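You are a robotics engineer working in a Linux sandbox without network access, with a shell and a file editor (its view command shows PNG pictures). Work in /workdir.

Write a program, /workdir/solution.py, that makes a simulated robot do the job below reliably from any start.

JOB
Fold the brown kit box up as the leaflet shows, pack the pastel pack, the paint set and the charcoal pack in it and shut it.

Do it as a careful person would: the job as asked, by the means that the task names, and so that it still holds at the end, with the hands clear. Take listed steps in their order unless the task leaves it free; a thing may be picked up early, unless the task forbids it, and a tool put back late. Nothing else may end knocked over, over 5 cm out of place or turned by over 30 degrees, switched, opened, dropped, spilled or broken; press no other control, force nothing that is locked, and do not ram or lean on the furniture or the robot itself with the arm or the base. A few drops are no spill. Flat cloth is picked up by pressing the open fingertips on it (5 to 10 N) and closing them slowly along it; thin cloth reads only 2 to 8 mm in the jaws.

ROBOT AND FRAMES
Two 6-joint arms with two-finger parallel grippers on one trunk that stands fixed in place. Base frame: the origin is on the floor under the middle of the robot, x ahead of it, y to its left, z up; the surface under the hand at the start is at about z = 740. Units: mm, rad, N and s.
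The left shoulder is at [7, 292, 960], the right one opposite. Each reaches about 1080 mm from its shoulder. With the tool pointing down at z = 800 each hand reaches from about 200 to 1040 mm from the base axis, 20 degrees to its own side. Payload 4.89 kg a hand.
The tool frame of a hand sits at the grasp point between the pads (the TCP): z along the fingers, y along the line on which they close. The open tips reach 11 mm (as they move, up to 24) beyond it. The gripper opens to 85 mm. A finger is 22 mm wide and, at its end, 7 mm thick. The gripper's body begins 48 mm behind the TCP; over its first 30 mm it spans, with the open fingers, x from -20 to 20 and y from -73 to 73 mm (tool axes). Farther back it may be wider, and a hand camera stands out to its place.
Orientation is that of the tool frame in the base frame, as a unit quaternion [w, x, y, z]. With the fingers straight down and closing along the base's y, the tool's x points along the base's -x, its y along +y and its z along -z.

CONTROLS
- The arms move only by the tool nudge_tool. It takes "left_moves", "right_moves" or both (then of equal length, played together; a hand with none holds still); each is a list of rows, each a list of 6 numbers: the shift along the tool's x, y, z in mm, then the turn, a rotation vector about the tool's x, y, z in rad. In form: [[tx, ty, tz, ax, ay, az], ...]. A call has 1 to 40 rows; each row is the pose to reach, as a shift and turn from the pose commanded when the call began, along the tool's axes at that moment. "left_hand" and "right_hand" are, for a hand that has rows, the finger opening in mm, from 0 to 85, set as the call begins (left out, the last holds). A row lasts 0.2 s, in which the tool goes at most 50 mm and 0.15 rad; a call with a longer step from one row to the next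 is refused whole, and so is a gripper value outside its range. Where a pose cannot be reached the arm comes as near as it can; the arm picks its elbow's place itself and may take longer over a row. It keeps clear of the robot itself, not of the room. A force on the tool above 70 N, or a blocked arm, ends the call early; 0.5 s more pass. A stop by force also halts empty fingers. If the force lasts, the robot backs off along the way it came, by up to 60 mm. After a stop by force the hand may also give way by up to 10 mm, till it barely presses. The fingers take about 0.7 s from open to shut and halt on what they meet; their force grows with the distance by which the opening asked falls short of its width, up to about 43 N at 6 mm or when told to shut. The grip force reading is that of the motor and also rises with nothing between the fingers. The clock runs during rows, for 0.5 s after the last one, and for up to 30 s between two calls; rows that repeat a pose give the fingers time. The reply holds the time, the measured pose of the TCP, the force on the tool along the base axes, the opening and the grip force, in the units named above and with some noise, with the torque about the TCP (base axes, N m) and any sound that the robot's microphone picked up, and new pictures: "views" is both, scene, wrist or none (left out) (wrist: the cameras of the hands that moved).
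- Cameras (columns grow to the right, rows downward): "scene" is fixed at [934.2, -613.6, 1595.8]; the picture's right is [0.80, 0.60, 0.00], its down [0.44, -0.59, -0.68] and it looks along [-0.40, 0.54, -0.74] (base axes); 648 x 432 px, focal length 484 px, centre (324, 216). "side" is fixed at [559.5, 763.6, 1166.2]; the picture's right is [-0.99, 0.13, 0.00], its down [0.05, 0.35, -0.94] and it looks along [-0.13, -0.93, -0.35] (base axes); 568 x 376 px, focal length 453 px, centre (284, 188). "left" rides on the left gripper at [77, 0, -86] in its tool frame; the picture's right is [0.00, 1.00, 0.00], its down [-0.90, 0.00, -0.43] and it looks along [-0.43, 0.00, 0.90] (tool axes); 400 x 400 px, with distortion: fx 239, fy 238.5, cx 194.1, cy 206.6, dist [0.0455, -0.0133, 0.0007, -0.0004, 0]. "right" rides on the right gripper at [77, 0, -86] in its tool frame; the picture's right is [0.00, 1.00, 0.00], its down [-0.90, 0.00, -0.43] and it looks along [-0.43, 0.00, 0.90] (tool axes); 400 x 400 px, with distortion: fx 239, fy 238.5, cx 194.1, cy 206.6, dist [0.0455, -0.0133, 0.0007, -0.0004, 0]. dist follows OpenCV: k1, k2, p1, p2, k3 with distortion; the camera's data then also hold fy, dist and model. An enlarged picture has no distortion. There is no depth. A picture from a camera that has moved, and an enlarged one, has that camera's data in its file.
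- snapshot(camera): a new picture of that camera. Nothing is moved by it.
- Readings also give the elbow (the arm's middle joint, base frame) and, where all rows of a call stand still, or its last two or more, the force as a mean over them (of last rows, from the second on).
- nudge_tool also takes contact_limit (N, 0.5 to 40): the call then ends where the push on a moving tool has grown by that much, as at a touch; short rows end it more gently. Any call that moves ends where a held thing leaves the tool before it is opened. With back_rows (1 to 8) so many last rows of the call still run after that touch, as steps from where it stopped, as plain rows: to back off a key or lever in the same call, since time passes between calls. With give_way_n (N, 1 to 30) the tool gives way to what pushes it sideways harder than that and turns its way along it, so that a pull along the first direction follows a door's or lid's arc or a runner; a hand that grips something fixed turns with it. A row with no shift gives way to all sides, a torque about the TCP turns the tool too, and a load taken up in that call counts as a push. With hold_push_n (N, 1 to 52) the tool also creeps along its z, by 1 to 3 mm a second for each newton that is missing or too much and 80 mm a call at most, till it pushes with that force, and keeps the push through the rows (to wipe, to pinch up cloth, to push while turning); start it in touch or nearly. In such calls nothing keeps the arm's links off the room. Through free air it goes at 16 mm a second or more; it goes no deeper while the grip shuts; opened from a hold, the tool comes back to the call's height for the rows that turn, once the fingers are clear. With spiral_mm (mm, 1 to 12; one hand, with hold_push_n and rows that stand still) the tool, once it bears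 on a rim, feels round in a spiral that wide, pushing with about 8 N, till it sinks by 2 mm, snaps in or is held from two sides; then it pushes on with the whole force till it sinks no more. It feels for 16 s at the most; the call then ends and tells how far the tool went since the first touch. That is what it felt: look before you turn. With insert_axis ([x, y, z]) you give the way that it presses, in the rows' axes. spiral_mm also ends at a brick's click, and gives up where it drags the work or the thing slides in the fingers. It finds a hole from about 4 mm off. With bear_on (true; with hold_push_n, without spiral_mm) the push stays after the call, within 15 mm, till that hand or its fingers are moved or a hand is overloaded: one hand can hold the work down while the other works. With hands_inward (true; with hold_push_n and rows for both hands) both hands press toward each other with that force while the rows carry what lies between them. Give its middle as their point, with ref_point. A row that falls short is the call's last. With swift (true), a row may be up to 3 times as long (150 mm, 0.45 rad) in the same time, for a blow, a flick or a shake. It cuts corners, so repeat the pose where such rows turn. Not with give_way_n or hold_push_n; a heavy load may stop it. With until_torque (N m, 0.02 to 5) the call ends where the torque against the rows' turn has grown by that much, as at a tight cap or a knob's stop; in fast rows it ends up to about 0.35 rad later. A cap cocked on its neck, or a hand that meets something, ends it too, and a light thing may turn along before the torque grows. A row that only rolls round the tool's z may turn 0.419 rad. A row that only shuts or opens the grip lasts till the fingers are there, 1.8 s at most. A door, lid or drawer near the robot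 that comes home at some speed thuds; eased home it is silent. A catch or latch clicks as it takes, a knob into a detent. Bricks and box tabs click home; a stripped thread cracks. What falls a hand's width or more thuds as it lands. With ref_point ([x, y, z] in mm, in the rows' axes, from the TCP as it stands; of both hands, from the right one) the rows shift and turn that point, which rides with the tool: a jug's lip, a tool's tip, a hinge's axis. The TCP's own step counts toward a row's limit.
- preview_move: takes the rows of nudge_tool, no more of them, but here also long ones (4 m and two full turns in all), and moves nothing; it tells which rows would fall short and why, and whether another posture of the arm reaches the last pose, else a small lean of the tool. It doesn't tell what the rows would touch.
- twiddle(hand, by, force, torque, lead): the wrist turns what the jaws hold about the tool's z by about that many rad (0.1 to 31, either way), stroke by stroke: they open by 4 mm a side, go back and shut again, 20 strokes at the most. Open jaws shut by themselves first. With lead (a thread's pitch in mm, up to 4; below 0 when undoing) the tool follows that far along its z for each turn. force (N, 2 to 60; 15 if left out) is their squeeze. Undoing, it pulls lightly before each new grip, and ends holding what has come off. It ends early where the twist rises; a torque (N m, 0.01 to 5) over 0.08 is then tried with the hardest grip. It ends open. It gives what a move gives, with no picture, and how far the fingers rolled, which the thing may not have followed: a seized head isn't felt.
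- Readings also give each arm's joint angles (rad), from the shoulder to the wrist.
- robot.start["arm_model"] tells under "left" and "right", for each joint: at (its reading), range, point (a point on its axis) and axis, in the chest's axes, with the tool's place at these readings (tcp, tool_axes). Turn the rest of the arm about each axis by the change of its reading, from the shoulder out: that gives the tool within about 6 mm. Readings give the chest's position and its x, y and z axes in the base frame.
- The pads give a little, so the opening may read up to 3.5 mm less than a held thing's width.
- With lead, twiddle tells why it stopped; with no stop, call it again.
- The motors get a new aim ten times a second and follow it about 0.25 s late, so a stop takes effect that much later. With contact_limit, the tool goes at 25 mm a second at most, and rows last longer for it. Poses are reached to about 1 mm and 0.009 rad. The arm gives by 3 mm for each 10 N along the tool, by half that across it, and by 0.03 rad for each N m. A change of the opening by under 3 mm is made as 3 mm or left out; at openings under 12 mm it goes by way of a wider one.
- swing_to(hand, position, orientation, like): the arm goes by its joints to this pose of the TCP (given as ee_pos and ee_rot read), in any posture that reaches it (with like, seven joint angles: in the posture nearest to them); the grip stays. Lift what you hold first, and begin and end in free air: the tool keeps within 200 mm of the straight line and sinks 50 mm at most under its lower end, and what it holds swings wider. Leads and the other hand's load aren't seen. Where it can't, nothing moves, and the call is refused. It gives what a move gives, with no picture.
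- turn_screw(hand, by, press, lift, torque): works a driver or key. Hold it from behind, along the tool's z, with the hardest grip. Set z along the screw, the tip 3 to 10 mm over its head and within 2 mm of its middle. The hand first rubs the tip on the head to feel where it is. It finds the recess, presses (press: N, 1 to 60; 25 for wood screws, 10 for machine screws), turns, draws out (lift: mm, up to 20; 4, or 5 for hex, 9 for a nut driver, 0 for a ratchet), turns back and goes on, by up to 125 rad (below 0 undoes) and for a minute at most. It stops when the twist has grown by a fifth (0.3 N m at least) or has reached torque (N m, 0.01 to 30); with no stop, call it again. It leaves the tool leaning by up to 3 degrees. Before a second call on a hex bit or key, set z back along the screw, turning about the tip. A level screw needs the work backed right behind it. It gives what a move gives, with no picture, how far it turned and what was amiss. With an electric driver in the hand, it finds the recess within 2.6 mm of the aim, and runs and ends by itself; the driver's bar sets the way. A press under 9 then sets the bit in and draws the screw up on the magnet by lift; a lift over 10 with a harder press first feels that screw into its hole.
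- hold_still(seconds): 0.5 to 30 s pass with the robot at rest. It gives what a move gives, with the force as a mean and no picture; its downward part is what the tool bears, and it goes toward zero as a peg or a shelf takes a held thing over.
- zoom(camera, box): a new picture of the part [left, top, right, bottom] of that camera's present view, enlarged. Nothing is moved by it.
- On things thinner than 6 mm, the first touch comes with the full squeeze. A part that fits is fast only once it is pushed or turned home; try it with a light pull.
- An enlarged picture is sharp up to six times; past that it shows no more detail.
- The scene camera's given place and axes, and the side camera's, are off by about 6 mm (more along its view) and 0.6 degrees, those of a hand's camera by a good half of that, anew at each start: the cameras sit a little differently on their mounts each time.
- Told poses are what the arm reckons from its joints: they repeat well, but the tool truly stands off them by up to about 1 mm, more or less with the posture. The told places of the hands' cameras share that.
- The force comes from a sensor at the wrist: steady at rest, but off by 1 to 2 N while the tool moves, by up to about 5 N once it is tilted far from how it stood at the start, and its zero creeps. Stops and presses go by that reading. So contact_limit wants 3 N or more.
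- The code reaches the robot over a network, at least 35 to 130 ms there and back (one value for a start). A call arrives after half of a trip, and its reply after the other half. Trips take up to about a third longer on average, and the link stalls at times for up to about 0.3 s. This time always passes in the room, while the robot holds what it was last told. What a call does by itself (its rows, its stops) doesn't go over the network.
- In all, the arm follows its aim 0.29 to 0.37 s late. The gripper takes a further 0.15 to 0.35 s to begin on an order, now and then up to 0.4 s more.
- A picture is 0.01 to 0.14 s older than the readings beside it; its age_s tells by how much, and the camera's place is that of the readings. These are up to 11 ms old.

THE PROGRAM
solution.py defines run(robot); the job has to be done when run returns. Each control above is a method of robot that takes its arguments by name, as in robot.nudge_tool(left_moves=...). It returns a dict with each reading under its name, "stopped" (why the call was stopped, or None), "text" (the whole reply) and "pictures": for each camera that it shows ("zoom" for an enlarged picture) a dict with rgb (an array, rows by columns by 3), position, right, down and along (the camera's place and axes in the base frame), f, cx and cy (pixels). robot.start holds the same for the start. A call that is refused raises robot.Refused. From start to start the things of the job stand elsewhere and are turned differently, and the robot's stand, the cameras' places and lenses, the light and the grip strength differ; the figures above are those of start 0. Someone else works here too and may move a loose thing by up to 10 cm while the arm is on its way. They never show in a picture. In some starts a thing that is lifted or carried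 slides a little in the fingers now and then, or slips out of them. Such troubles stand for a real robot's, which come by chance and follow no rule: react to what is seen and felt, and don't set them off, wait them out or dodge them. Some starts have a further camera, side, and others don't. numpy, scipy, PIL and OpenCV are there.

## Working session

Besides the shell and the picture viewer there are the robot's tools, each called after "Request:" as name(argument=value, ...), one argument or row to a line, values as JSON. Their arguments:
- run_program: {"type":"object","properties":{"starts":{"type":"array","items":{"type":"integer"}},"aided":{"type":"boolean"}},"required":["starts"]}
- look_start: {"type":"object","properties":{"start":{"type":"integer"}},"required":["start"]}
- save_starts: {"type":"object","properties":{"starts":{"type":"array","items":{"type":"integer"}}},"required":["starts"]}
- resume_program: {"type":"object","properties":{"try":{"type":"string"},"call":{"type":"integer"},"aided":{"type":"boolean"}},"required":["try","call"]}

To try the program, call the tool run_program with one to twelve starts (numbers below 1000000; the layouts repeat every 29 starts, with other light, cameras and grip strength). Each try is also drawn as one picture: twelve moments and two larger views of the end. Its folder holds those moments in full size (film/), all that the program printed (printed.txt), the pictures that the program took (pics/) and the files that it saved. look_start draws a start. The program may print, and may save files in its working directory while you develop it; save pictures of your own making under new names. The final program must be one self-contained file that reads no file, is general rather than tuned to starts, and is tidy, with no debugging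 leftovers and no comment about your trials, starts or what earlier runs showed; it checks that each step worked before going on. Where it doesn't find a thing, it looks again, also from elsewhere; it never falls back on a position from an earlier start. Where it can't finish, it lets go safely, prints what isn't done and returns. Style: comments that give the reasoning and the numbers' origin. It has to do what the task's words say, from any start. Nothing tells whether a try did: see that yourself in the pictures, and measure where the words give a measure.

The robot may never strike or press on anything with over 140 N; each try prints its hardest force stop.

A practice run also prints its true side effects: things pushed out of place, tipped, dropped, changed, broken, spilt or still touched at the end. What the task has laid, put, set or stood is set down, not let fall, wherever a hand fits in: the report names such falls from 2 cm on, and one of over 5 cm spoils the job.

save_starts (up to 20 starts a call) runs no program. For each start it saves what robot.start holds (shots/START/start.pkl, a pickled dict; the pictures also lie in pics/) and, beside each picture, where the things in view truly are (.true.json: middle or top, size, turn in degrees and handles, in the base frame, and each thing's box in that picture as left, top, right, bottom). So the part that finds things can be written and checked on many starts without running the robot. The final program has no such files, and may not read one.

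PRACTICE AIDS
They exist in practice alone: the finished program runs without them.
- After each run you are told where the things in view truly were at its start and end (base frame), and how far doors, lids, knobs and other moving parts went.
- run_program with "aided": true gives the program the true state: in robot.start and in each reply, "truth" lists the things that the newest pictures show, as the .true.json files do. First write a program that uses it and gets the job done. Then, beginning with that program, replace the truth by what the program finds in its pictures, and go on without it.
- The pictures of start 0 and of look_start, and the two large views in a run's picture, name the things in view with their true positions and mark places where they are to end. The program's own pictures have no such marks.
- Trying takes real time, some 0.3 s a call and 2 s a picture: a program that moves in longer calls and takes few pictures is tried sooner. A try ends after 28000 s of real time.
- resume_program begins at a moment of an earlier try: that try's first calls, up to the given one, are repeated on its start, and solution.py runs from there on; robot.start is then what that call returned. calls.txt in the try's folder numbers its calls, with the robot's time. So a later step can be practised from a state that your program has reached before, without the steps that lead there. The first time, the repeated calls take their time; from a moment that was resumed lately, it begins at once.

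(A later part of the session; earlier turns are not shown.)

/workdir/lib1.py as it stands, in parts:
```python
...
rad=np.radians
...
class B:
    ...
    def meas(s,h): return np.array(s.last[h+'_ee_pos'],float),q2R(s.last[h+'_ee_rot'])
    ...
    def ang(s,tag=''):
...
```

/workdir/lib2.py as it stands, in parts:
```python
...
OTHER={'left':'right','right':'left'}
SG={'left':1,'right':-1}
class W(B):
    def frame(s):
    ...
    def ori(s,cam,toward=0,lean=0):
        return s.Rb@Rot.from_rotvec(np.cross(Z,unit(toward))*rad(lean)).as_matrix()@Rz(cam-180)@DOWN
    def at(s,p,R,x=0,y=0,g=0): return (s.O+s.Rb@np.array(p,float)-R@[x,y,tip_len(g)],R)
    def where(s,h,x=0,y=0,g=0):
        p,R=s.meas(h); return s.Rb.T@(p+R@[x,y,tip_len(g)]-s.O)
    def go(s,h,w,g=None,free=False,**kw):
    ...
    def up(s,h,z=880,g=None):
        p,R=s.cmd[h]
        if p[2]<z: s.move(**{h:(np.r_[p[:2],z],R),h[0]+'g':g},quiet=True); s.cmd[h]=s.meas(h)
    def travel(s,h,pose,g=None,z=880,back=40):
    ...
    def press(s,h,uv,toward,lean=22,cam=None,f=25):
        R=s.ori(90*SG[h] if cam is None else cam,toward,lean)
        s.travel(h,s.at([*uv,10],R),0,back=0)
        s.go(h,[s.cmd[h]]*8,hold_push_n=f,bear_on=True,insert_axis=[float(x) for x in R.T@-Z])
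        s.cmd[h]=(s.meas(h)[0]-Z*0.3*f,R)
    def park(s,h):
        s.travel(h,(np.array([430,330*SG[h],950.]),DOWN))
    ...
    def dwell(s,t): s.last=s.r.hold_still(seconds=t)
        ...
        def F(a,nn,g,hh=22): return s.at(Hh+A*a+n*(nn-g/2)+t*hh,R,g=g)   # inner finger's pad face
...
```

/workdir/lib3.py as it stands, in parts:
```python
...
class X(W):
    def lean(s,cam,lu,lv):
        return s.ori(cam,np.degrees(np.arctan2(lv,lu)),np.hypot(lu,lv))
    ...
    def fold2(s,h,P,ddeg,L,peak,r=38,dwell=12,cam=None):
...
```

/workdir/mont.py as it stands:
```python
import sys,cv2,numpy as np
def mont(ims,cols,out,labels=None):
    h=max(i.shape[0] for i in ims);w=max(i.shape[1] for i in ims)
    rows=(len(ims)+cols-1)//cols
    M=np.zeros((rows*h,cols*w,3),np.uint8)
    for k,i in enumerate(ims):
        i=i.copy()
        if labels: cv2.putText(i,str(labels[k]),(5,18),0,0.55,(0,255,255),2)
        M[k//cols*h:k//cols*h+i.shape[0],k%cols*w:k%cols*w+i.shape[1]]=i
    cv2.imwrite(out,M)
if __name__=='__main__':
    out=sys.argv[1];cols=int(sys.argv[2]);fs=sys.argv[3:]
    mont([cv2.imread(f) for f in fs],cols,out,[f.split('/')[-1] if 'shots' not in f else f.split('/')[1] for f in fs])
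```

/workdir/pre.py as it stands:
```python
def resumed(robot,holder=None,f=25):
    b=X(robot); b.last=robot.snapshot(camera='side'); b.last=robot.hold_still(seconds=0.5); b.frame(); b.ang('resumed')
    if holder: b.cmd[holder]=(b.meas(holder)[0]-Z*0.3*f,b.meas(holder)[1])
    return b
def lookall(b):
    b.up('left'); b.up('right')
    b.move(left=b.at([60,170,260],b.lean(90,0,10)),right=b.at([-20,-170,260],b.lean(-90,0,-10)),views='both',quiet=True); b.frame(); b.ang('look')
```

View /workdir/start0/pics/000_scene.png

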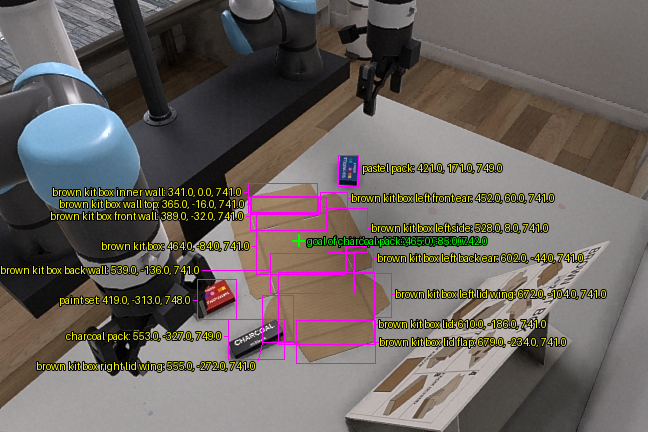

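View /workdir/runs/021_start0/grip.png

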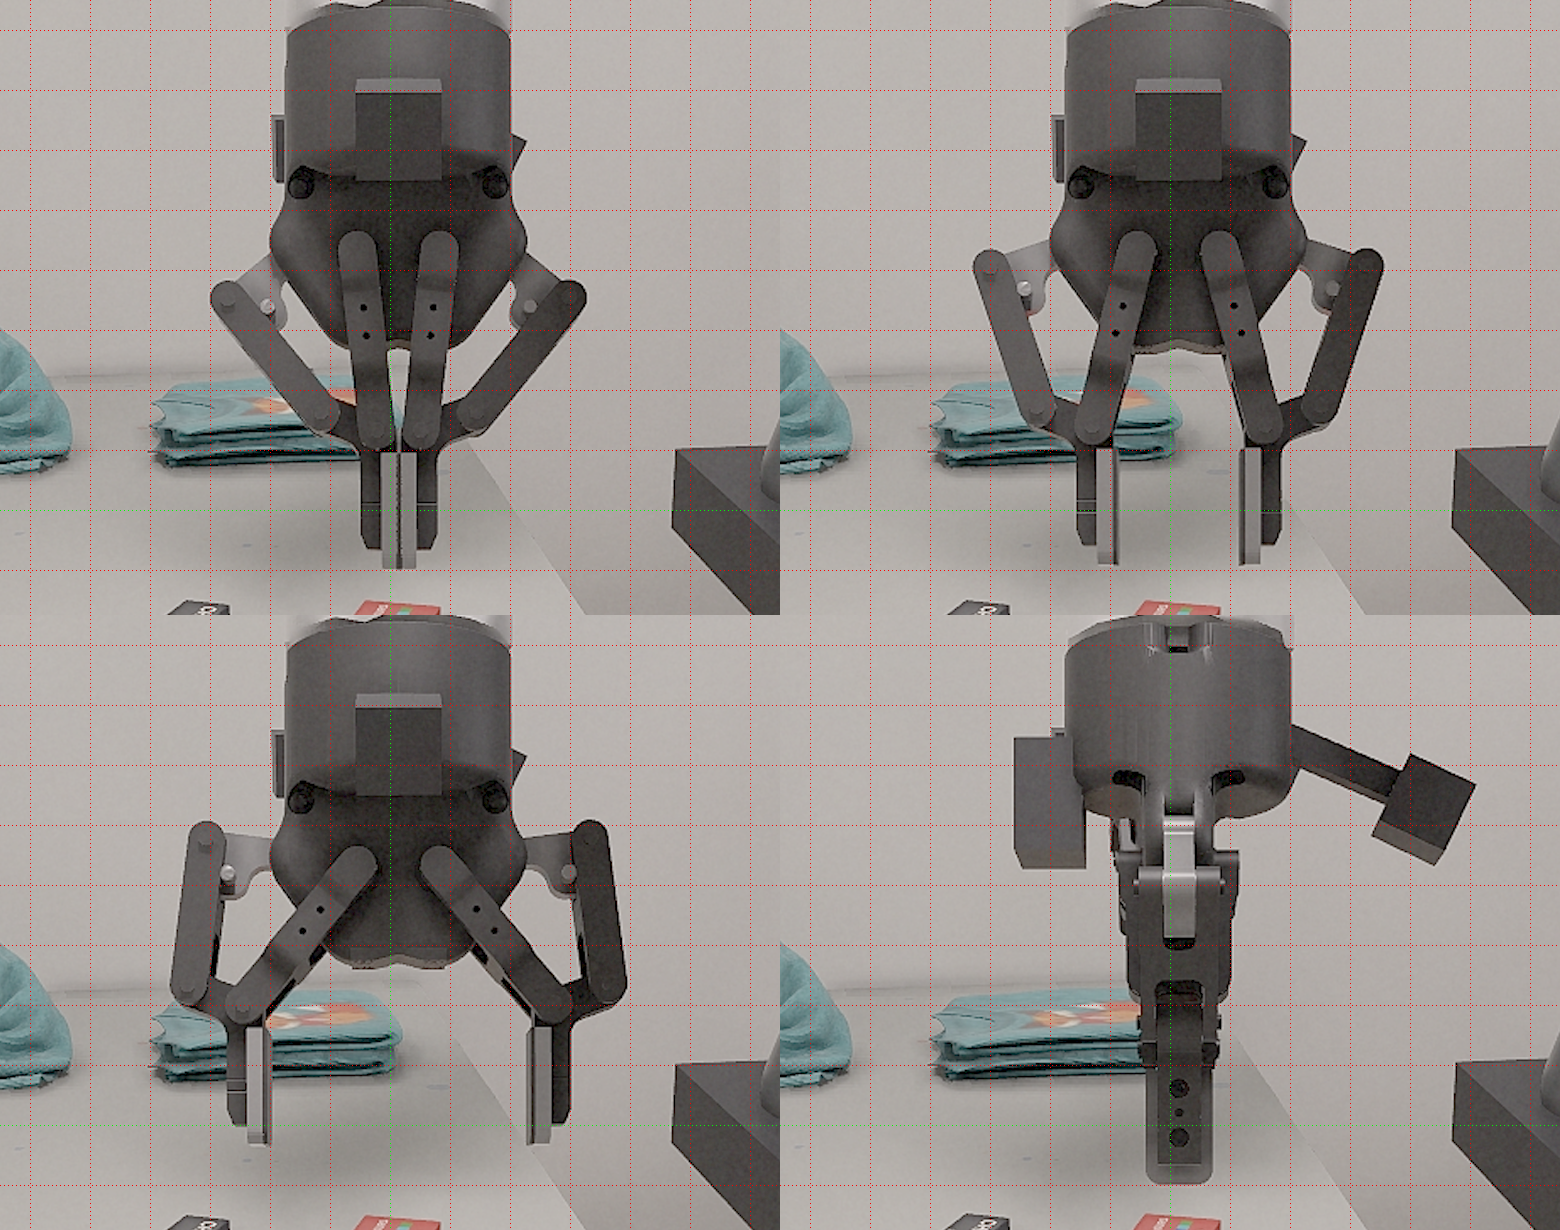

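```bash
cd /workdir; cat > lib4.py <<'EOF'
class Y(X):
    def shot(s,name,P=(-64,0,30),half=90,cams=('side','scene')):
        for c in cams:
            p=s.r.start['pictures'].get(c) or s.__dict__.setdefault('cams',{}).get(c)
            if p is None:
                try: p=s.cams[c]=s.r.snapshot(camera=c)['pictures'][c]
                except Exception as e: continue
            d=s.O+s.Rb@np.array(P,float)-p['position']; z=d@p['along']; x=p['cx']+p['f']*(d@p['right'])/z; y=p['cy']+p['f']*(d@p['down'])/z; w=p['f']*half/z
            Hh,Ww=p['rgb'].shape[:2]
            try: r=s.r.zoom(camera=c,box=[int(max(0,x-w*1.4)),int(max(0,y-w)),int(min(Ww,x+w*1.4)),int(min(Hh,y+w))])
            except Exception as e: print('zoom',e); continue
            s.k=getattr(s,'k',0)+1
            cv2.imwrite(f'z{s.k:02d}_{name}_{c}.png',r['pictures']['zoom']['rgb'][:,:,::-1])
    def roll2(s,h,v=45,uw=-66.5,shots=False):
        sg=SG[h]
        def G(u,z,g,lean):
            R=s.lean(90*sg,-lean,5*sg*lean/25); y=g/2*np.sign((s.Rb.T@R)[0,1])
            return s.at([u,sg*v,z],R,y=-y,g=g)
        g=44
        s.travel(h,G(-122,40,g+30,25),g+30,z=900); s.ang('around')
        s.go(h,[G(-112,30,g+30,25),G(-100,35,g+30,25),G(-85,42,g+30,25),G(-72,46,g+30,25)],step=4,contact_limit=8); s.ang('upright')
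        for gg in (64,54,44,36):
            s.go(h,G(-69,46,gg,25),step=4); s.go(h,[s.cmd[h]]*2,gg); s.ang(f'g{gg}')
        if shots: s.shot('over')
        s.go(h,[G(uw,44,36,12)],astep=0.04,contact_limit=12); s.ang('lean12')
        s.go(h,[G(uw,42,36,0)],astep=0.04,contact_limit=12); s.ang('down')
        if shots: s.shot('down')
        for g,z in((30,34),(24,27),(18,23),(12,21),(6,20)):
            s.go(h,G(uw,z,g,0),step=3,contact_limit=15); s.ang('  moved'); s.go(h,[s.cmd[h]]*2,g); s.ang(f"g{g} {s.last[h+'_finger_gap']} {s.last[h+'_grip_force']} {s.last.get('sound','')}")
            if shots and g in(24,6): s.shot(f'g{g}')
        s.go(h,[s.cmd[h]]*2,0); s.ang(f"g0 {s.last[h+'_finger_gap']} {s.last[h+'_grip_force']} {s.last.get('sound','')}")
        s.go(h,[s.cmd[h]]*3,20); s.ang('open')
        s.up(h); s.ang('up')
EOF
sed -i 's/b=X(robot)/b=Y(robot)/' pre.py
cat > t.py <<'EOF'
def run(robot):
    b=resumed(robot,'right',28)
    b.roll2('left',shots=True)
    lookall(b)
EOF
cat > mk.sh <<'EOF'
cat lib1.py lib2.py lib3.py lib4.py pre.py t.py > solution.py
EOF
sh mk.sh
```

```text
(no output)
```

Request:
resume_program(
  try="025_start2",
  call=144,
  aided=true,
)

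```text
start 2: the program ran to its end; ended at 414 s after 41 calls; force stops 0; side effects: none; picture: runs/026_start2/film.png
truly, at the start (base frame, mm): brown kit box middle [425.0, -108.0, 741.0], turned -73.0 degrees; pastel pack middle [359.0, 138.0, 749.0], turned -92.0 degrees; brown kit box inside top [426.0, -108.0, 742.0], turned -73.0 degrees; paint set middle [342.0, -332.0, 748.0], turned 124.0 degrees; charcoal pack middle [499.0, -355.0, 748.0], turned -172.0 degrees; brown kit box left lid wing middle [568.0, 44.0, 741.0], turned to 0.0 degrees (shut 90.0, open 0.0); brown kit box lid middle [595.0, -55.0, 741.0], turned to -0.0 degrees (shut 90.0, open 0.0); brown kit box left back ear middle [478.0, 26.0, 741.0], turned to 0.0 degrees (shut 90.0, open 0.0); brown kit box back wall middle [512.0, -81.0, 741.0], turned to -0.0 degrees (shut 90.0, open 0.0); brown kit box lid flap middle [675.0, -30.0, 741.0], turned to -0.0 degrees (shut 90.0, open 0.0); brown kit box left side middle [391.0, 0.0, 741.0], turned to -0.0 degrees (shut 90.0, open 0.0); brown kit box right lid wing middle [629.0, -152.0, 741.0], turned to 0.0 degrees (shut 90.0, open 0.0); brown kit box right back ear middle [545.0, -188.0, 741.0], turned to 0.0 degrees (shut 90.0, open 0.0); brown kit box right side middle [458.0, -216.0, 741.0], turned to -0.0 degrees (shut 90.0, open 0.0); leaflet middle [860.0, -158.0, 873.0], turned -108.0 degrees; brown kit box left front ear middle [304.0, -28.0, 741.0], turned to -0.0 degrees (shut 90.0, open 0.0)
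truly, at the end (base frame, mm): brown kit box middle [428.0, -109.0, 741.0], turned -73.0 degrees; pastel pack middle [359.0, 138.0, 749.0], turned -92.0 degrees; brown kit box inside top [430.0, -108.0, 742.0], turned -73.0 degrees; paint set middle [342.0, -332.0, 748.0], turned 124.0 degrees; charcoal pack middle [499.0, -355.0, 748.0], turned -172.0 degrees; brown kit box right side middle [454.0, -192.0, 768.0], turned to 86.3 degrees (shut 90.0, open 0.0); brown kit box left side middle [403.0, -24.0, 768.0], turned to 85.5 degrees (shut 90.0, open 0.0); brown kit box left back ear middle [472.0, -33.0, 769.0], turned to 87.0 degrees (shut 90.0, open 0.0); brown kit box right front ear middle [384.0, -184.0, 769.0], turned to 85.6 degrees (shut 90.0, open 0.0); brown kit box right back ear middle [507.0, -147.0, 769.0], turned to 85.6 degrees (shut 90.0, open 0.0); brown kit box inner wall middle [358.0, -130.0, 795.0], turned to 88.9 degrees (shut 90.0, open 0.0); brown kit box wall top middle [335.0, -137.0, 785.0], turned to 23.2 degrees (shut 90.0, open 0.0); brown kit box left front ear middle [350.0, -71.0, 769.0], turned to 85.7 degrees (shut 90.0, open 0.0); brown kit box left lid wing middle [572.0, 43.0, 741.0], turned to 0.0 degrees (shut 90.0, open 0.0); brown kit box front wall middle [351.0, -132.0, 762.0], turned to 51.9 degrees (shut 90.0, open 0.0); brown kit box back wall middle [516.0, -82.0, 741.0], turned to 0.0 degrees (shut 90.0, open 0.0)
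truly, parts that move: brown kit box left lid wing turns from 90 (shut) to 0 (open) degrees: 0 at the start, 0 to 0 on the way, 0 at the end; brown kit box lid turns from 90 (shut) to 0 (open) degrees: -0 at the start, -0 to -0 on the way, -0 at the end; brown kit box left back ear turns from 90 (shut) to 0 (open) degrees: 0 at the start, -8.9 to 148.1 on the way, 87 at the end; brown kit box back wall turns from 90 (shut) to 0 (open) degrees: -0 at the start, -0 to -0 on the way, 0 at the end; brown kit box lid flap turns from 90 (shut) to 0 (open) degrees: -0 at the start, -0 to -0 on the way, -0 at the end; brown kit box left side turns from 90 (shut) to 0 (open) degrees: -0 at the start, -0 to 142 on the way, 85.5 at the end; brown kit box right lid wing turns from 90 (shut) to 0 (open) degrees: 0 at the start, 0 to 0 on the way, 0 at the end; brown kit box right back ear turns from 90 (shut) to 0 (open) degrees: 0 at the start, -11.3 to 146.2 on the way, 85.6 at the end
  resumed t363 L [0. 1. 0.] R [ 1.  0. 29.] fwall=41 innewall=91 lbear=87 lfear=86 lside=85 rbear=86 rfear=86 rside=85 walltop=9
  around t370 L [0. 1. 1.] R [ 1.  1. 29.]
  upright t374 L [-1.  1.  0.] R [ 1.  0. 28.] fwall=81 lfear=88 rfear=88
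  g64 t377 L [-1.  0.  2.] R [ 1.  0. 29.] fwall=85
  g54 t379 L [-0.  0.  1.] R [ 1.  0. 29.]
  g44 t382 L [-1.  1.  1.] R [ 1.  0. 29.]
  g36 t385 L [-0.  1.  0.] R [ 1.  1. 29.]
  lean12 t387 L [-1.  0.  1.] R [ 1.  1. 28.] fwall=88 innewall=94
  down t389 L [0. 1. 1.] R [ 1.  0. 29.] innewall=106
    moved t390 L [0. 0. 1.] R [ 0.  0. 29.] innewall=116 walltop=11
  g30 29.6 0.5  t392 L [1. 0. 2.] R [ 1.  1. 28.] innewall=119 walltop=12
    moved t393 L [1. 2. 4.] R [ 0.  0. 29.] fwall=90 innewall=121 walltop=19
  g24 24.8 2.4  t395 L [ 3. -0.  2.] R [ 0.  0. 29.] innewall=123 lside=86 walltop=21
    moved t396 L [ 3. -0.  1.] R [ 0.  0. 29.] rside=87 walltop=26
   !! left err 0.0 ['stopped in row 2 (left hand): the held thing left the tool; the commanded pose is now the measured one']
  g18 18.8 7.0  t398 L [-1.  0.  1.] R [ 1.  0. 28.] innewall=131 lfear=90 rfear=90 walltop=24
    moved t400 L [3. 1. 1.] R [ 1.  0. 29.] innewall=129 walltop=32
  g12 12.8 4.3  t402 L [-0.  3.  1.] R [ 0.  0. 29.] walltop=39
    moved t403 L [ 3.  1. -0.] R [ 0.  0. 28.] lside=88 walltop=45
  g6 7.2 3.9  t405 L [1. 0. 0.] R [ 0.  0. 29.] innewall=126 walltop=51
  g0 6.0 37.7  t407 L [0. 0. 0.] R [ 0.  1. 29.] walltop=53
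  open t408 L [1. 1. 1.] R [ 0.  1. 28.] innewall=125 walltop=40
  up t410 L [-0.  1.  0.] R [ 0. -0. 28.] fwall=52 innewall=89 lfear=86 lside=86 rfear=86 walltop=23
  look t414 L [0. 0. 0.] R [-0. -0.  0.]
```

```bash
cd /workdir; ls runs/026_start2; python3 mont.py v/a.png 4 runs/026_start2/z*.png; python3 -c "
import cv2;i=cv2.imread('v/a.png');print(i.shape);cv2.imwrite('v/a.png',cv2.resize(i,None,fx=1800/i.shape[1],fy=1800/i.shape[1],interpolation=cv2.INTER_AREA))"
```

```text
calls.txt
film
film.png
pics
printed.txt
solution.py
z01_over_side.png
z02_over_scene.png
z03_down_side.png
z04_down_scene.png
z05_g24_side.png
z06_g24_scene.png
z07_g6_side.png
z08_g6_scene.png
(864, 2592, 3)
```

View /workdir/v/a.png

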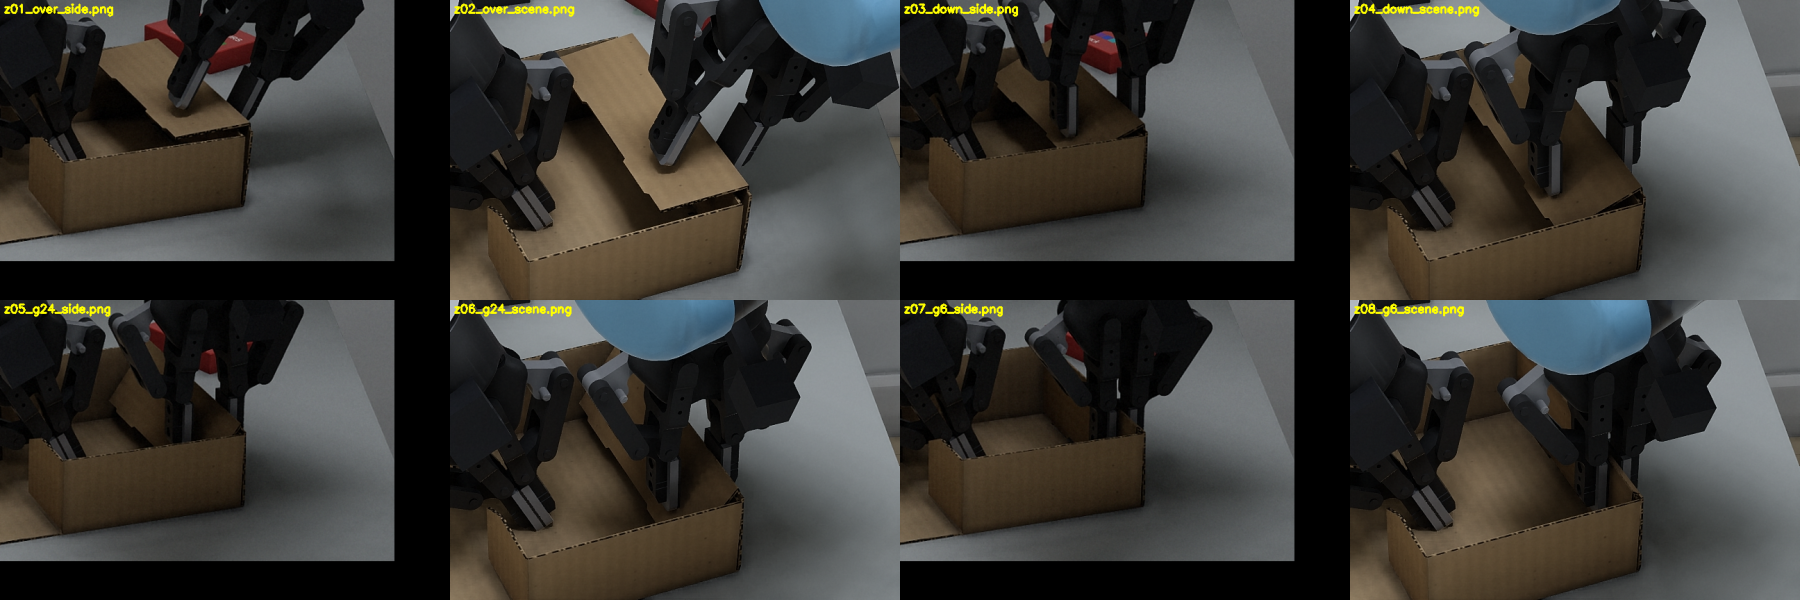

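```bash
cd /workdir; sed -n '143,190p' runs/026_start2/calls.txt | tr '\n' ';'
cat > t.py <<'EOF'
def run(robot):
    b=resumed(robot,'right',28)
    h='left'
    b.go(h,[b.cmd[h]]*2,3); b.ang(f"g3 {b.last[h+'_finger_gap']} {b.last[h+'_grip_force']}")
    p,R=b.cmd[h]
    for dz in range(2,17,2):
        b.go(h,[(p-Z*dz,R)]*2); b.ang(f"dz{dz} {b.where(h,g=6)} {b.last[h+'_finger_gap']} {b.last[h+'_grip_force']} {b.last.get('sound','')}")
        if b.F(h)[2]>48: break
    b.shot('down')
    b.go(h,[b.meas(h)]*3,20); b.ang('open')
    b.up(h); b.ang('up')
    lookall(b)
EOF
sh mk.sh
```

```text
143 359.2 s hold_still;144 362.1 s nudge_tool;145 362.2 s snapshot;146 363.3 s hold_still;147 365.5 s nudge_tool;148 368.7 s nudge_tool;149 370.4 s nudge_tool;150 374.5 s nudge_tool;151 375.4 s nudge_tool;152 377.0 s nudge_tool;153 378.1 s nudge_tool;154 379.4 s nudge_tool;155 380.5 s nudge_tool;156 382.1 s nudge_tool;157 383.2 s nudge_tool;158 384.7 s nudge_tool;159 384.8 s snapshot;160 384.9 s zoom;161 385.0 s snapshot;162 385.1 s zoom;163 387.0 s nudge_tool;164 388.9 s nudge_tool;165 389.0 s zoom;166 389.1 s zoom;167 390.4 s nudge_tool;168 392.0 s nudge_tool;169 393.3 s nudge_tool;170 394.8 s nudge_tool;171 394.9 s zoom;172 395.0 s zoom;173 396.4 s nudge_tool;174 398.5 s nudge_tool;175 400.1 s nudge_tool;176 401.7 s nudge_tool;177 403.2 s nudge_tool;178 404.6 s nudge_tool;179 404.6 s zoom;180 404.7 s zoom;181 406.7 s nudge_tool;182 408.4 s nudge_tool;183 409.7 s nudge_tool;184 411.4 s nudge_tool;185 413.5 s nudge_tool;
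```

Request:
resume_program(
  try="026_start2",
  call=178,
  aided=true,
)

```text
start 2: the program ran to its end; ended at 425 s after 20 calls; force stops 0; side effects: none; picture: runs/027_start2/film.png
truly, at the start (base frame, mm): brown kit box middle [425.0, -108.0, 741.0], turned -73.0 degrees; pastel pack middle [359.0, 138.0, 749.0], turned -92.0 degrees; brown kit box inside top [426.0, -108.0, 742.0], turned -73.0 degrees; paint set middle [342.0, -332.0, 748.0], turned 124.0 degrees; charcoal pack middle [499.0, -355.0, 748.0], turned -172.0 degrees; brown kit box left lid wing middle [568.0, 44.0, 741.0], turned to 0.0 degrees (shut 90.0, open 0.0); brown kit box lid middle [595.0, -55.0, 741.0], turned to -0.0 degrees (shut 90.0, open 0.0); brown kit box left back ear middle [478.0, 26.0, 741.0], turned to 0.0 degrees (shut 90.0, open 0.0); brown kit box back wall middle [512.0, -81.0, 741.0], turned to -0.0 degrees (shut 90.0, open 0.0); brown kit box lid flap middle [675.0, -30.0, 741.0], turned to -0.0 degrees (shut 90.0, open 0.0); brown kit box left side middle [391.0, 0.0, 741.0], turned to -0.0 degrees (shut 90.0, open 0.0); brown kit box right lid wing middle [629.0, -152.0, 741.0], turned to 0.0 degrees (shut 90.0, open 0.0); brown kit box right back ear middle [545.0, -188.0, 741.0], turned to 0.0 degrees (shut 90.0, open 0.0); brown kit box right side middle [458.0, -216.0, 741.0], turned to -0.0 degrees (shut 90.0, open 0.0); leaflet middle [860.0, -158.0, 873.0], turned -108.0 degrees; brown kit box left front ear middle [304.0, -28.0, 741.0], turned to -0.0 degrees (shut 90.0, open 0.0)
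truly, at the end (base frame, mm): brown kit box middle [429.0, -109.0, 741.0], turned -73.0 degrees; pastel pack middle [359.0, 138.0, 749.0], turned -92.0 degrees; brown kit box inside top [430.0, -108.0, 742.0], turned -73.0 degrees; paint set middle [342.0, -332.0, 748.0], turned 124.0 degrees; charcoal pack middle [499.0, -355.0, 748.0], turned -172.0 degrees; brown kit box right side middle [454.0, -192.0, 768.0], turned to 86.3 degrees (shut 90.0, open 0.0); brown kit box left side middle [403.0, -24.0, 768.0], turned to 85.6 degrees (shut 90.0, open 0.0); brown kit box left back ear middle [472.0, -33.0, 769.0], turned to 87.0 degrees (shut 90.0, open 0.0); brown kit box right front ear middle [384.0, -184.0, 769.0], turned to 85.6 degrees (shut 90.0, open 0.0); brown kit box right back ear middle [508.0, -147.0, 769.0], turned to 85.6 degrees (shut 90.0, open 0.0); brown kit box inner wall middle [359.0, -130.0, 794.0], turned to 85.5 degrees (shut 90.0, open 0.0); brown kit box wall top middle [335.0, -137.0, 785.0], turned to 27.0 degrees (shut 90.0, open 0.0); brown kit box left front ear middle [350.0, -71.0, 769.0], turned to 85.8 degrees (shut 90.0, open 0.0); brown kit box left lid wing middle [573.0, 43.0, 741.0], turned to 0.0 degrees (shut 90.0, open 0.0); brown kit box front wall middle [351.0, -132.0, 762.0], turned to 51.9 degrees (shut 90.0, open 0.0); brown kit box back wall middle [516.0, -82.0, 741.0], turned to 0.0 degrees (shut 90.0, open 0.0)
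truly, parts that move: brown kit box left lid wing turns from 90 (shut) to 0 (open) degrees: 0 at the start, 0 to 0 on the way, 0 at the end; brown kit box lid turns from 90 (shut) to 0 (open) degrees: -0 at the start, -0 to -0 on the way, -0 at the end; brown kit box left back ear turns from 90 (shut) to 0 (open) degrees: 0 at the start, 0 to 87.1 on the way, 87 at the end; brown kit box back wall turns from 90 (shut) to 0 (open) degrees: -0 at the start, -0 to -0 on the way, 0 at the end; brown kit box lid flap turns from 90 (shut) to 0 (open) degrees: -0 at the start, -0 to -0 on the way, -0 at the end; brown kit box left side turns from 90 (shut) to 0 (open) degrees: -0 at the start, -0 to 88.2 on the way, 85.6 at the end; brown kit box right lid wing turns from 90 (shut) to 0 (open) degrees: 0 at the start, 0 to 0 on the way, 0 at the end; brown kit box right back ear turns from 90 (shut) to 0 (open) degrees: 0 at the start, 0 to 85.7 on the way, 85.6 at the end
  resumed t406 L [0. 0. 0.] R [ 0.  0. 29.] fwall=90 innewall=126 lbear=87 lfear=90 lside=88 rbear=86 rfear=90 rside=88 walltop=52
  g3 6.0 14.4 t408 L [-2.  1.  0.] R [ 0.  0. 29.] walltop=54
  dz2 [-62.2  45.1  21.1] 6.0 14.5  t409 L [-3.  2.  5.] R [ 1.  0. 29.]
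  dz4 [-62.2  45.1  21.1] 6.0 13.9  t410 L [-4.  3. 10.] R [ 1.  0. 28.]
   !! left err 5.9 []
  dz6 [-62.1  45.1  21.1] 6.0 13.9  t411 L [-5.  4. 15.] R [ 1.  0. 28.]
   !! left err 6.4 []
  dz8 [-62.4  44.6  19.6] 6.4 14.4  t412 L [-3.  3. 16.] R [ 1. -0. 28.]
   !! left err 7.0 []
  dz10 [-62.4  44.2  18.1] 6.4 14.1  t414 L [-3.  3. 16.] R [ 1.  0. 28.]
   !! left err 6.9 []
  dz12 [-62.3  43.9  16. ] 6.4 14.4  t415 L [-4.  1. 16.] R [ 1.  0. 28.]
   !! left err 7.1 []
  dz14 [-62.4  43.7  14.2] 6.4 14.1  t416 L [-4.  1. 16.] R [ 1.  0. 28.]
   !! left err 7.3 []
  dz16 [-62.5  43.3  12.3] 6.4 14.4  t417 L [-4.  1. 17.] R [ 1.  0. 28.]
  open t419 L [1. 0. 0.] R [ 1.  0. 28.] walltop=44
  up t420 L [ 0.  0. -1.] R [ 0. -1. 28.] fwall=52 innewall=86 lfear=86 lside=86 rfear=86 rside=86 walltop=27
  look t425 L [-0.  0.  0.] R [ 0. -0.  0.]
```

```bash
cd /workdir; cat > t.py <<'EOF'
def run(robot):
    b=resumed(robot,'right',28)
    h='right'; o='left'
    R=b.lean(-90,0,-10)
    b.travel(h,b.at([-62.5,-45,66],R),0,back=0,z=840); b.ang('above')
    for z in (58,56,54,52,50,48,46,44):
        b.go(h,[b.at([-62.5,-45,z],R)]*2); b.ang(f"z{z} {b.where(h)} {b.last[o+'_finger_gap']} {b.last[o+'_grip_force']} {b.last.get('sound','')}")
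        if b.F(h)[2]>30: break
    b.shot('down')
    b.go(o,[b.cmd[o]]*2,3); b.ang(f"g3 {b.last[o+'_finger_gap']} {b.last[o+'_grip_force']} {b.last.get('sound','')}")
    b.go(o,[b.cmd[o]]*3,20); b.ang('open')
    b.up(h); b.ang('up');b.up(o)
    lookall(b); b.shot('end')
EOF
sh mk.sh
```

```text
(no output)
```

Request:
resume_program(
  try="026_start2",
  call=178,
  aided=true,
)

```text
start 2: the program ran to its end; ended at 429 s after 24 calls; force stops 0; side effects: none; picture: runs/028_start2/film.png
truly, at the start (base frame, mm): brown kit box middle [425.0, -108.0, 741.0], turned -73.0 degrees; pastel pack middle [359.0, 138.0, 749.0], turned -92.0 degrees; brown kit box inside top [426.0, -108.0, 742.0], turned -73.0 degrees; paint set middle [342.0, -332.0, 748.0], turned 124.0 degrees; charcoal pack middle [499.0, -355.0, 748.0], turned -172.0 degrees; brown kit box left lid wing middle [568.0, 44.0, 741.0], turned to 0.0 degrees (shut 90.0, open 0.0); brown kit box lid middle [595.0, -55.0, 741.0], turned to -0.0 degrees (shut 90.0, open 0.0); brown kit box left back ear middle [478.0, 26.0, 741.0], turned to 0.0 degrees (shut 90.0, open 0.0); brown kit box back wall middle [512.0, -81.0, 741.0], turned to -0.0 degrees (shut 90.0, open 0.0); brown kit box lid flap middle [675.0, -30.0, 741.0], turned to -0.0 degrees (shut 90.0, open 0.0); brown kit box left side middle [391.0, 0.0, 741.0], turned to -0.0 degrees (shut 90.0, open 0.0); brown kit box right lid wing middle [629.0, -152.0, 741.0], turned to 0.0 degrees (shut 90.0, open 0.0); brown kit box right back ear middle [545.0, -188.0, 741.0], turned to 0.0 degrees (shut 90.0, open 0.0); brown kit box right side middle [458.0, -216.0, 741.0], turned to -0.0 degrees (shut 90.0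, open 0.0); leaflet middle [860.0, -158.0, 873.0], turned -108.0 degrees; brown kit box left front ear middle [304.0, -28.0, 741.0], turned to -0.0 degrees (shut 90.0, open 0.0)
truly, at the end (base frame, mm): brown kit box middle [429.0, -108.0, 741.0], turned -73.0 degrees; pastel pack middle [359.0, 138.0, 749.0], turned -92.0 degrees; brown kit box inside top [430.0, -108.0, 742.0], turned -73.0 degrees; paint set middle [342.0, -332.0, 748.0], turned 124.0 degrees; charcoal pack middle [499.0, -355.0, 748.0], turned -172.0 degrees; brown kit box right side middle [455.0, -191.0, 768.0], turned to 89.2 degrees (shut 90.0, open 0.0); brown kit box left side middle [404.0, -26.0, 768.0], turned to 89.2 degrees (shut 90.0, open 0.0); brown kit box left back ear middle [473.0, -34.0, 768.0], turned to 87.0 degrees (shut 90.0, open 0.0); brown kit box wall top middle [370.0, -127.0, 794.0], turned to 87.4 degrees (shut 90.0, open 0.0); brown kit box right back ear middle [508.0, -144.0, 768.0], turned to 85.6 degrees (shut 90.0, open 0.0); brown kit box left front ear middle [353.0, -72.0, 768.0], turned to 89.6 degrees (shut 90.0, open 0.0); brown kit box inner wall middle [372.0, -126.0, 768.0], turned to 91.8 degrees (shut 90.0, open 0.0); brown kit box front wall middle [367.0, -127.0, 768.0], turned to 89.5 degrees (shut 90.0, open 0.0); brown kit box left lid wing middle [573.0, 44.0, 741.0], turned to 0.0 degrees (shut 90.0, open 0.0); brown kit box back wall middle [516.0, -81.0, 741.0], turned to -0.1 degrees (shut 90.0, open 0.0); brown kit box lid middle [600.0, -55.0, 741.0], turned to 0.1 degrees (shut 90.0, open 0.0)
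truly, parts that move: brown kit box left lid wing turns from 90 (shut) to 0 (open) degrees: 0 at the start, 0 to 0 on the way, 0 at the end; brown kit box lid turns from 90 (shut) to 0 (open) degrees: -0 at the start, -0 to 0.1 on the way, 0.1 at the end; brown kit box left back ear turns from 90 (shut) to 0 (open) degrees: 0 at the start, 0 to 87 on the way, 87 at the end; brown kit box back wall turns from 90 (shut) to 0 (open) degrees: -0 at the start, -0.1 to -0 on the way, -0.1 at the end; brown kit box lid flap turns from 90 (shut) to 0 (open) degrees: -0 at the start, -0 to -0 on the way, -0 at the end; brown kit box left side turns from 90 (shut) to 0 (open) degrees: -0 at the start, -0 to 89.2 on the way, 89.2 at the end; brown kit box right lid wing turns from 90 (shut) to 0 (open) degrees: 0 at the start, 0 to 0 on the way, 0 at the end; brown kit box right back ear turns from 90 (shut) to 0 (open) degrees: 0 at the start, 0 to 85.7 on the way, 85.6 at the end
  resumed t406 L [0. 0. 0.] R [ 0.  0. 29.] fwall=90 innewall=126 lbear=87 lfear=90 lside=88 rbear=86 rfear=90 rside=88 walltop=52
  above t411 L [0. 1. 0.] R [-0. -0.  0.]
  z58 [-62.2 -44.7  59.1] 6.4 1.6  t412 L [0. 0. 0.] R [-2.  1.  5.] walltop=54
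  z56 [-62.1 -44.7  58.9] 6.4 1.6  t413 L [0. 0. 0.] R [-2. -0.  9.]
   !! right err 4.7 []
  z54 [-62.  -44.7  58.7] 6.4 1.4  t414 L [ 1. -0.  0.] R [-4. -0. 14.] innewall=124 walltop=56
   !! right err 6.2 []
  z52 [-60.2 -44.9  57.9] 6.4 1.6  t415 L [1. 0. 0.] R [-1. -0. 18.] innewall=119 walltop=60
   !! right err 7.9 []
  z50 [-60.1 -44.8  57.6] 6.4 1.8  t416 L [2. 0. 1.] R [-2. -1. 22.] innewall=115 walltop=65
   !! right err 9.0 []
  z48 [-59.7 -45.   56.5] 6.8 2.6  t418 L [2. 0. 1.] R [-3. -2. 26.] innewall=100 walltop=80
   !! right err 10.5 ['heard: click, click']
  z46 [-59.7 -44.9  56.1] 6.8 3.2  t419 L [2. 0. 0.] R [-2. -2. 31.] innewall=93 walltop=88
  g3 6.4 15.7  t421 L [ 2. -0.  0.] R [-3. -2. 30.]
  open t423 L [0. 1. 0.] R [-2. -2. 30.]
  up t424 L [0. 1. 0.] R [-0. -0. -0.]
  look t428 L [ 0.  1. -0.] R [0. 0. 0.]
```

```bash
cd /workdir; tail -n 3 runs/028_start2/calls.txt; cat > t.py <<'EOF'
def run(robot):
    b=resumed(robot)
    b.go('left',b.cmd['left'],views='both'); b.frame()
    b.press('right',(142,0),-90,lean=35)
    b.fold2('left',(239.6,0),0,46,115,r=34,dwell=2,cam=180)
    lookall(b)
    for h in H:
        sg=SG[h]; o=OTHER[h]
        b.press(o,(180,-35*sg),-90*sg)
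        b.fold2(h,(185,82.6*sg),90*sg,45.9,172,r=34,dwell=6)
        lookall(b)
    print('t',b.last['time'])
    for t in b.last['truth']:
        if not t['name'].startswith('brown'): print(t)
EOF
sh mk.sh
```

```text
200 428.4 s nudge_tool
201 428.5 s zoom
202 428.6 s zoom
```

Request:
resume_program(
  try="028_start2",
  call=200,
  aided=true,
)

```text
start 2: the program ran to its end; ended at 562 s after 55 calls; force stops 0; side effects: none; picture: runs/029_start2/film.png
truly, at the start (base frame, mm): brown kit box middle [425.0, -108.0, 741.0], turned -73.0 degrees; pastel pack middle [359.0, 138.0, 749.0], turned -92.0 degrees; brown kit box inside top [426.0, -108.0, 742.0], turned -73.0 degrees; paint set middle [342.0, -332.0, 748.0], turned 124.0 degrees; charcoal pack middle [499.0, -355.0, 748.0], turned -172.0 degrees; brown kit box left lid wing middle [568.0, 44.0, 741.0], turned to 0.0 degrees (shut 90.0, open 0.0); brown kit box lid middle [595.0, -55.0, 741.0], turned to -0.0 degrees (shut 90.0, open 0.0); brown kit box left back ear middle [478.0, 26.0, 741.0], turned to 0.0 degrees (shut 90.0, open 0.0); brown kit box back wall middle [512.0, -81.0, 741.0], turned to -0.0 degrees (shut 90.0, open 0.0); brown kit box lid flap middle [675.0, -30.0, 741.0], turned to -0.0 degrees (shut 90.0, open 0.0); brown kit box left side middle [391.0, 0.0, 741.0], turned to -0.0 degrees (shut 90.0, open 0.0); brown kit box right lid wing middle [629.0, -152.0, 741.0], turned to 0.0 degrees (shut 90.0, open 0.0); brown kit box right back ear middle [545.0, -188.0, 741.0], turned to 0.0 degrees (shut 90.0, open 0.0); brown kit box right side middle [458.0, -216.0, 741.0], turned to -0.0 degrees (shut 90.0, open 0.0); leaflet middle [860.0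, -158.0, 873.0], turned -108.0 degrees; brown kit box left front ear middle [304.0, -28.0, 741.0], turned to -0.0 degrees (shut 90.0, open 0.0)
truly, at the end (base frame, mm): brown kit box middle [430.0, -109.0, 741.0], turned -73.0 degrees; pastel pack middle [359.0, 138.0, 749.0], turned -92.0 degrees; brown kit box inside top [431.0, -108.0, 742.0], turned -73.0 degrees; paint set middle [342.0, -332.0, 748.0], turned 124.0 degrees; charcoal pack middle [499.0, -355.0, 748.0], turned -172.0 degrees; brown kit box right side middle [456.0, -191.0, 768.0], turned to 89.2 degrees (shut 90.0, open 0.0); brown kit box left side middle [404.0, -26.0, 768.0], turned to 89.2 degrees (shut 90.0, open 0.0); brown kit box left back ear middle [474.0, -34.0, 768.0], turned to 87.0 degrees (shut 90.0, open 0.0); brown kit box wall top middle [370.0, -127.0, 794.0], turned to 87.3 degrees (shut 90.0, open 0.0); brown kit box right back ear middle [509.0, -145.0, 768.0], turned to 85.6 degrees (shut 90.0, open 0.0); brown kit box left lid wing middle [581.0, 21.0, 761.0], turned to 100.9 degrees (shut 90.0, open 0.0); brown kit box inner wall middle [373.0, -126.0, 768.0], turned to 91.9 degrees (shut 90.0, open 0.0); brown kit box front wall middle [368.0, -128.0, 768.0], turned to 89.5 degrees (shut 90.0, open 0.0); brown kit box back wall middle [517.0, -82.0, 741.0], turned to -0.0 degrees (shut 90.0, open 0.0); brown kit box right lid wing middle [627.0, -130.0, 761.0], turned to 101.4 degrees (shut 90.0, open 0.0); brown kit box lid middle [601.0, -56.0, 741.0], turned to 0.0 degrees (shut 90.0, open 0.0)
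truly, parts that move: brown kit box left lid wing turns from 90 (shut) to 0 (open) degrees: 0 at the start, 0 to 170.2 on the way, 100.9 at the end; brown kit box lid turns from 90 (shut) to 0 (open) degrees: -0 at the start, -0 to 0.1 on the way, 0 at the end; brown kit box left back ear turns from 90 (shut) to 0 (open) degrees: 0 at the start, 0 to 87 on the way, 87 at the end; brown kit box back wall turns from 90 (shut) to 0 (open) degrees: -0 at the start, -0.1 to -0 on the way, -0 at the end; brown kit box lid flap turns from 90 (shut) to 0 (open) degrees: -0 at the start, -0 to 116 on the way, 64.4 at the end; brown kit box left side turns from 90 (shut) to 0 (open) degrees: -0 at the start, -0 to 89.2 on the way, 89.2 at the end; brown kit box right lid wing turns from 90 (shut) to 0 (open) degrees: 0 at the start, 0 to 170.8 on the way, 101.4 at the end; brown kit box right back ear turns from 90 (shut) to 0 (open) degrees: 0 at the start, 0 to 85.7 on the way, 85.6 at the end
  resumed t430 L [ 0.  1. -0.] R [-0.  0.  0.] fwall=90 innewall=92 lbear=87 lside=89 rbear=86 rside=89 walltop=87
  engage left z 0.4 gap -1.5 [(7.3, -0.1)]
  36 t453 L [5. 3. 2.] R [-7.  1. 25.] lidflap=37
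  peak t458 L [2. 0. 1.] R [-7.  0. 25.] lidflap=116
  rest t463 L [ 0.  0. -0.] R [-6.  0. 25.] lidflap=70
  look t469 L [0. 1. 0.] R [-0. -0.  0.]
  engage left z 0.2 gap -3.1 [(5.4, 2.9), (8.3, 3.6), (10.5, 4.0)]
  36 t492 L [-2.  8.  3.] R [-5. -2. 25.] llidwing=36 lidflap=64
  peak t499 L [-1.  1.  2.] R [-6. -2. 25.] llidwing=170
  rest t509 L [0. 0. 0.] R [-5. -2. 25.] llidwing=101
  look t515 L [0. 1. 0.] R [ 0. -0.  0.]
  engage right z 0.3 gap -3.1 [(5.5, 2.0), (5.8, 1.9), (9.6, 2.0)]
  36 t540 L [-5.  3. 25.] R [ 1. -7.  2.] rlidwing=39
  peak t547 L [-5.  3. 24.] R [ 1. -1.  2.] rlidwing=171
  rest t557 L [-5.  3. 25.] R [-0. -1.  0.] rlidwing=101
  look t562 L [ 1.  1. -0.] R [-0. -0. -0.]
t 562.2
{'name': 'pastel pack', 'centre': [359.0, 138.0, 749.0], 'size': [95.0, 48.0, 18.0], 'yaw': -92.0, 'tilt': 0, 'foot_top_z': [740.0, 758.0]}
{'name': 'paint set', 'centre': [342.0, -332.0, 748.0], 'size': [80.0, 52.0, 17.0], 'yaw': 124.0, 'tilt': 0, 'foot_top_z': [740.0, 757.0]}
{'name': 'charcoal pack', 'centre': [499.0, -355.0, 748.0], 'size': [100.0, 32.0, 16.0], 'yaw': -172.0, 'tilt': 0, 'foot_top_z': [740.0, 756.0]}
```

```bash
cd /workdir; tail -n 2 runs/029_start2/calls.txt; cat >> lib4.py <<'EOF'
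    def pinch_front(s,h,v=-35,lean=25,z=24):
        sg=SG[h]; R=s.lean(90*sg,0,lean*sg)
        s.travel(h,s.at([-62.3,v,z],R),30,back=50)
        s.go(h,[s.cmd[h]]*3,2); s.ang(f"pinched {s.last[h+'_finger_gap']} {s.last[h+'_grip_force']}")
    def release(s,h,g=30,back=50):
        s.go(h,[s.cmd[h]]*3,g); p,R=s.cmd[h]; s.go(h,(p-R[:,2]*back,R),step=15)
    def raise_lid(s,h,v=35,dwell=15,maxlean=35):
        sg=SG[h]
        def C(be,la,g=0):
            th=be+la; lean=np.clip(th-30,0,maxlean); e=lambda a:np.array([np.cos(rad(a)),0,np.sin(rad(a))])
            return s.at(np.array([64.6,v,0.8])+53*e(be)+122*e(th)+22*e(90+lean),s.lean(90*sg,-lean,0))
        s.travel(h,C(0,0),60,back=50)
        s.go(h,[s.cmd[h]]*3,0); s.ang(f"pinched {s.last[h+'_finger_gap']} {s.last[h+'_grip_force']}")
        la=lambda be:np.interp(be,[0,15,90],[8,20,20])
        for a,b in((0,15),(15,45),(45,75),(75,88)):
            s.go(h,[C(be,la(be)) for be in np.linspace(a,b,6)],step=8); s.ang(b)
        s.shot('raised',P=(40,0,100),half=130)
        s.dwell(dwell)
        s.go(h,[C(be,la(be)) for be in np.linspace(88,35,10)],step=10); s.ang('back')
        s.release(h,60); s.ang('rest')
    def pack(s,h,name,uv,depth=11):
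        t=[t for t in s.last['truth'] if t['name']==name][0]
        L,Wd,Hh=t['size']; 
        a=(t['yaw']-s.yaw-90)%180+90
        R=s.ori(a); c=s.Rb.T@(np.array(t['centre'])-s.O); g=Wd-2.5
        s.travel(h,s.at([c[0],c[1],Hh-depth],R,g=g),min(85,Wd+25),back=40)
        s.dwell(1); F0=s.F(h)
        s.go(h,[s.cmd[h]]*3,g); s.ang(f"grip {s.last[h+'_finger_gap']} {s.last[h+'_grip_force']}")
        s.up(h,840); s.dwell(1); print('  weight',name,(s.F(h)-F0).round(2))
        R=s.ori(180); P=lambda z:s.at([*uv,Hh-depth+1.6+z],R,g=g)
        s.travel(h,P(5),z=850,back=40); s.go(h,P(-3),step=2,contact_limit=3); s.ang('set')
        s.go(h,[s.meas(h)]*3,Wd+4); s.up(h,850); s.ang('placed')
EOF
cat > t.py <<'EOF'
def run(robot):
    b=resumed(robot)
    b.go('left',b.cmd['left'],views='both'); b.frame()
    b.pinch_front('right')
    b.raise_lid('left')
    b.release('right'); lookall(b); b.shot('open',P=(40,0,60),half=150)
    print('t',b.last['time'])
    T=list(b.last['truth'])
    b.park('right')
    b.last['truth']=T; b.pack('left','pastel pack',(2,36))
    b.park('left')
    b.last['truth']=T; b.pack('right','paint set',(2,-35))
    R=b.ori(180)
    b.travel('right',b.at([2,1.5,13],R),0,z=850); b.go('right',[b.at([2,1.5,10],R,g=40)]*4,40); b.ang('spread'); b.up('right',850)
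    b.last['truth']=T; b.pack('right','charcoal pack',(2,1.5),depth=8)
    lookall(b); b.shot('packed',P=(0,0,30),half=110)
    print('t',b.last['time'])
EOF
sh mk.sh
```

```text
254 559.8 s nudge_tool
255 562.2 s nudge_tool
```

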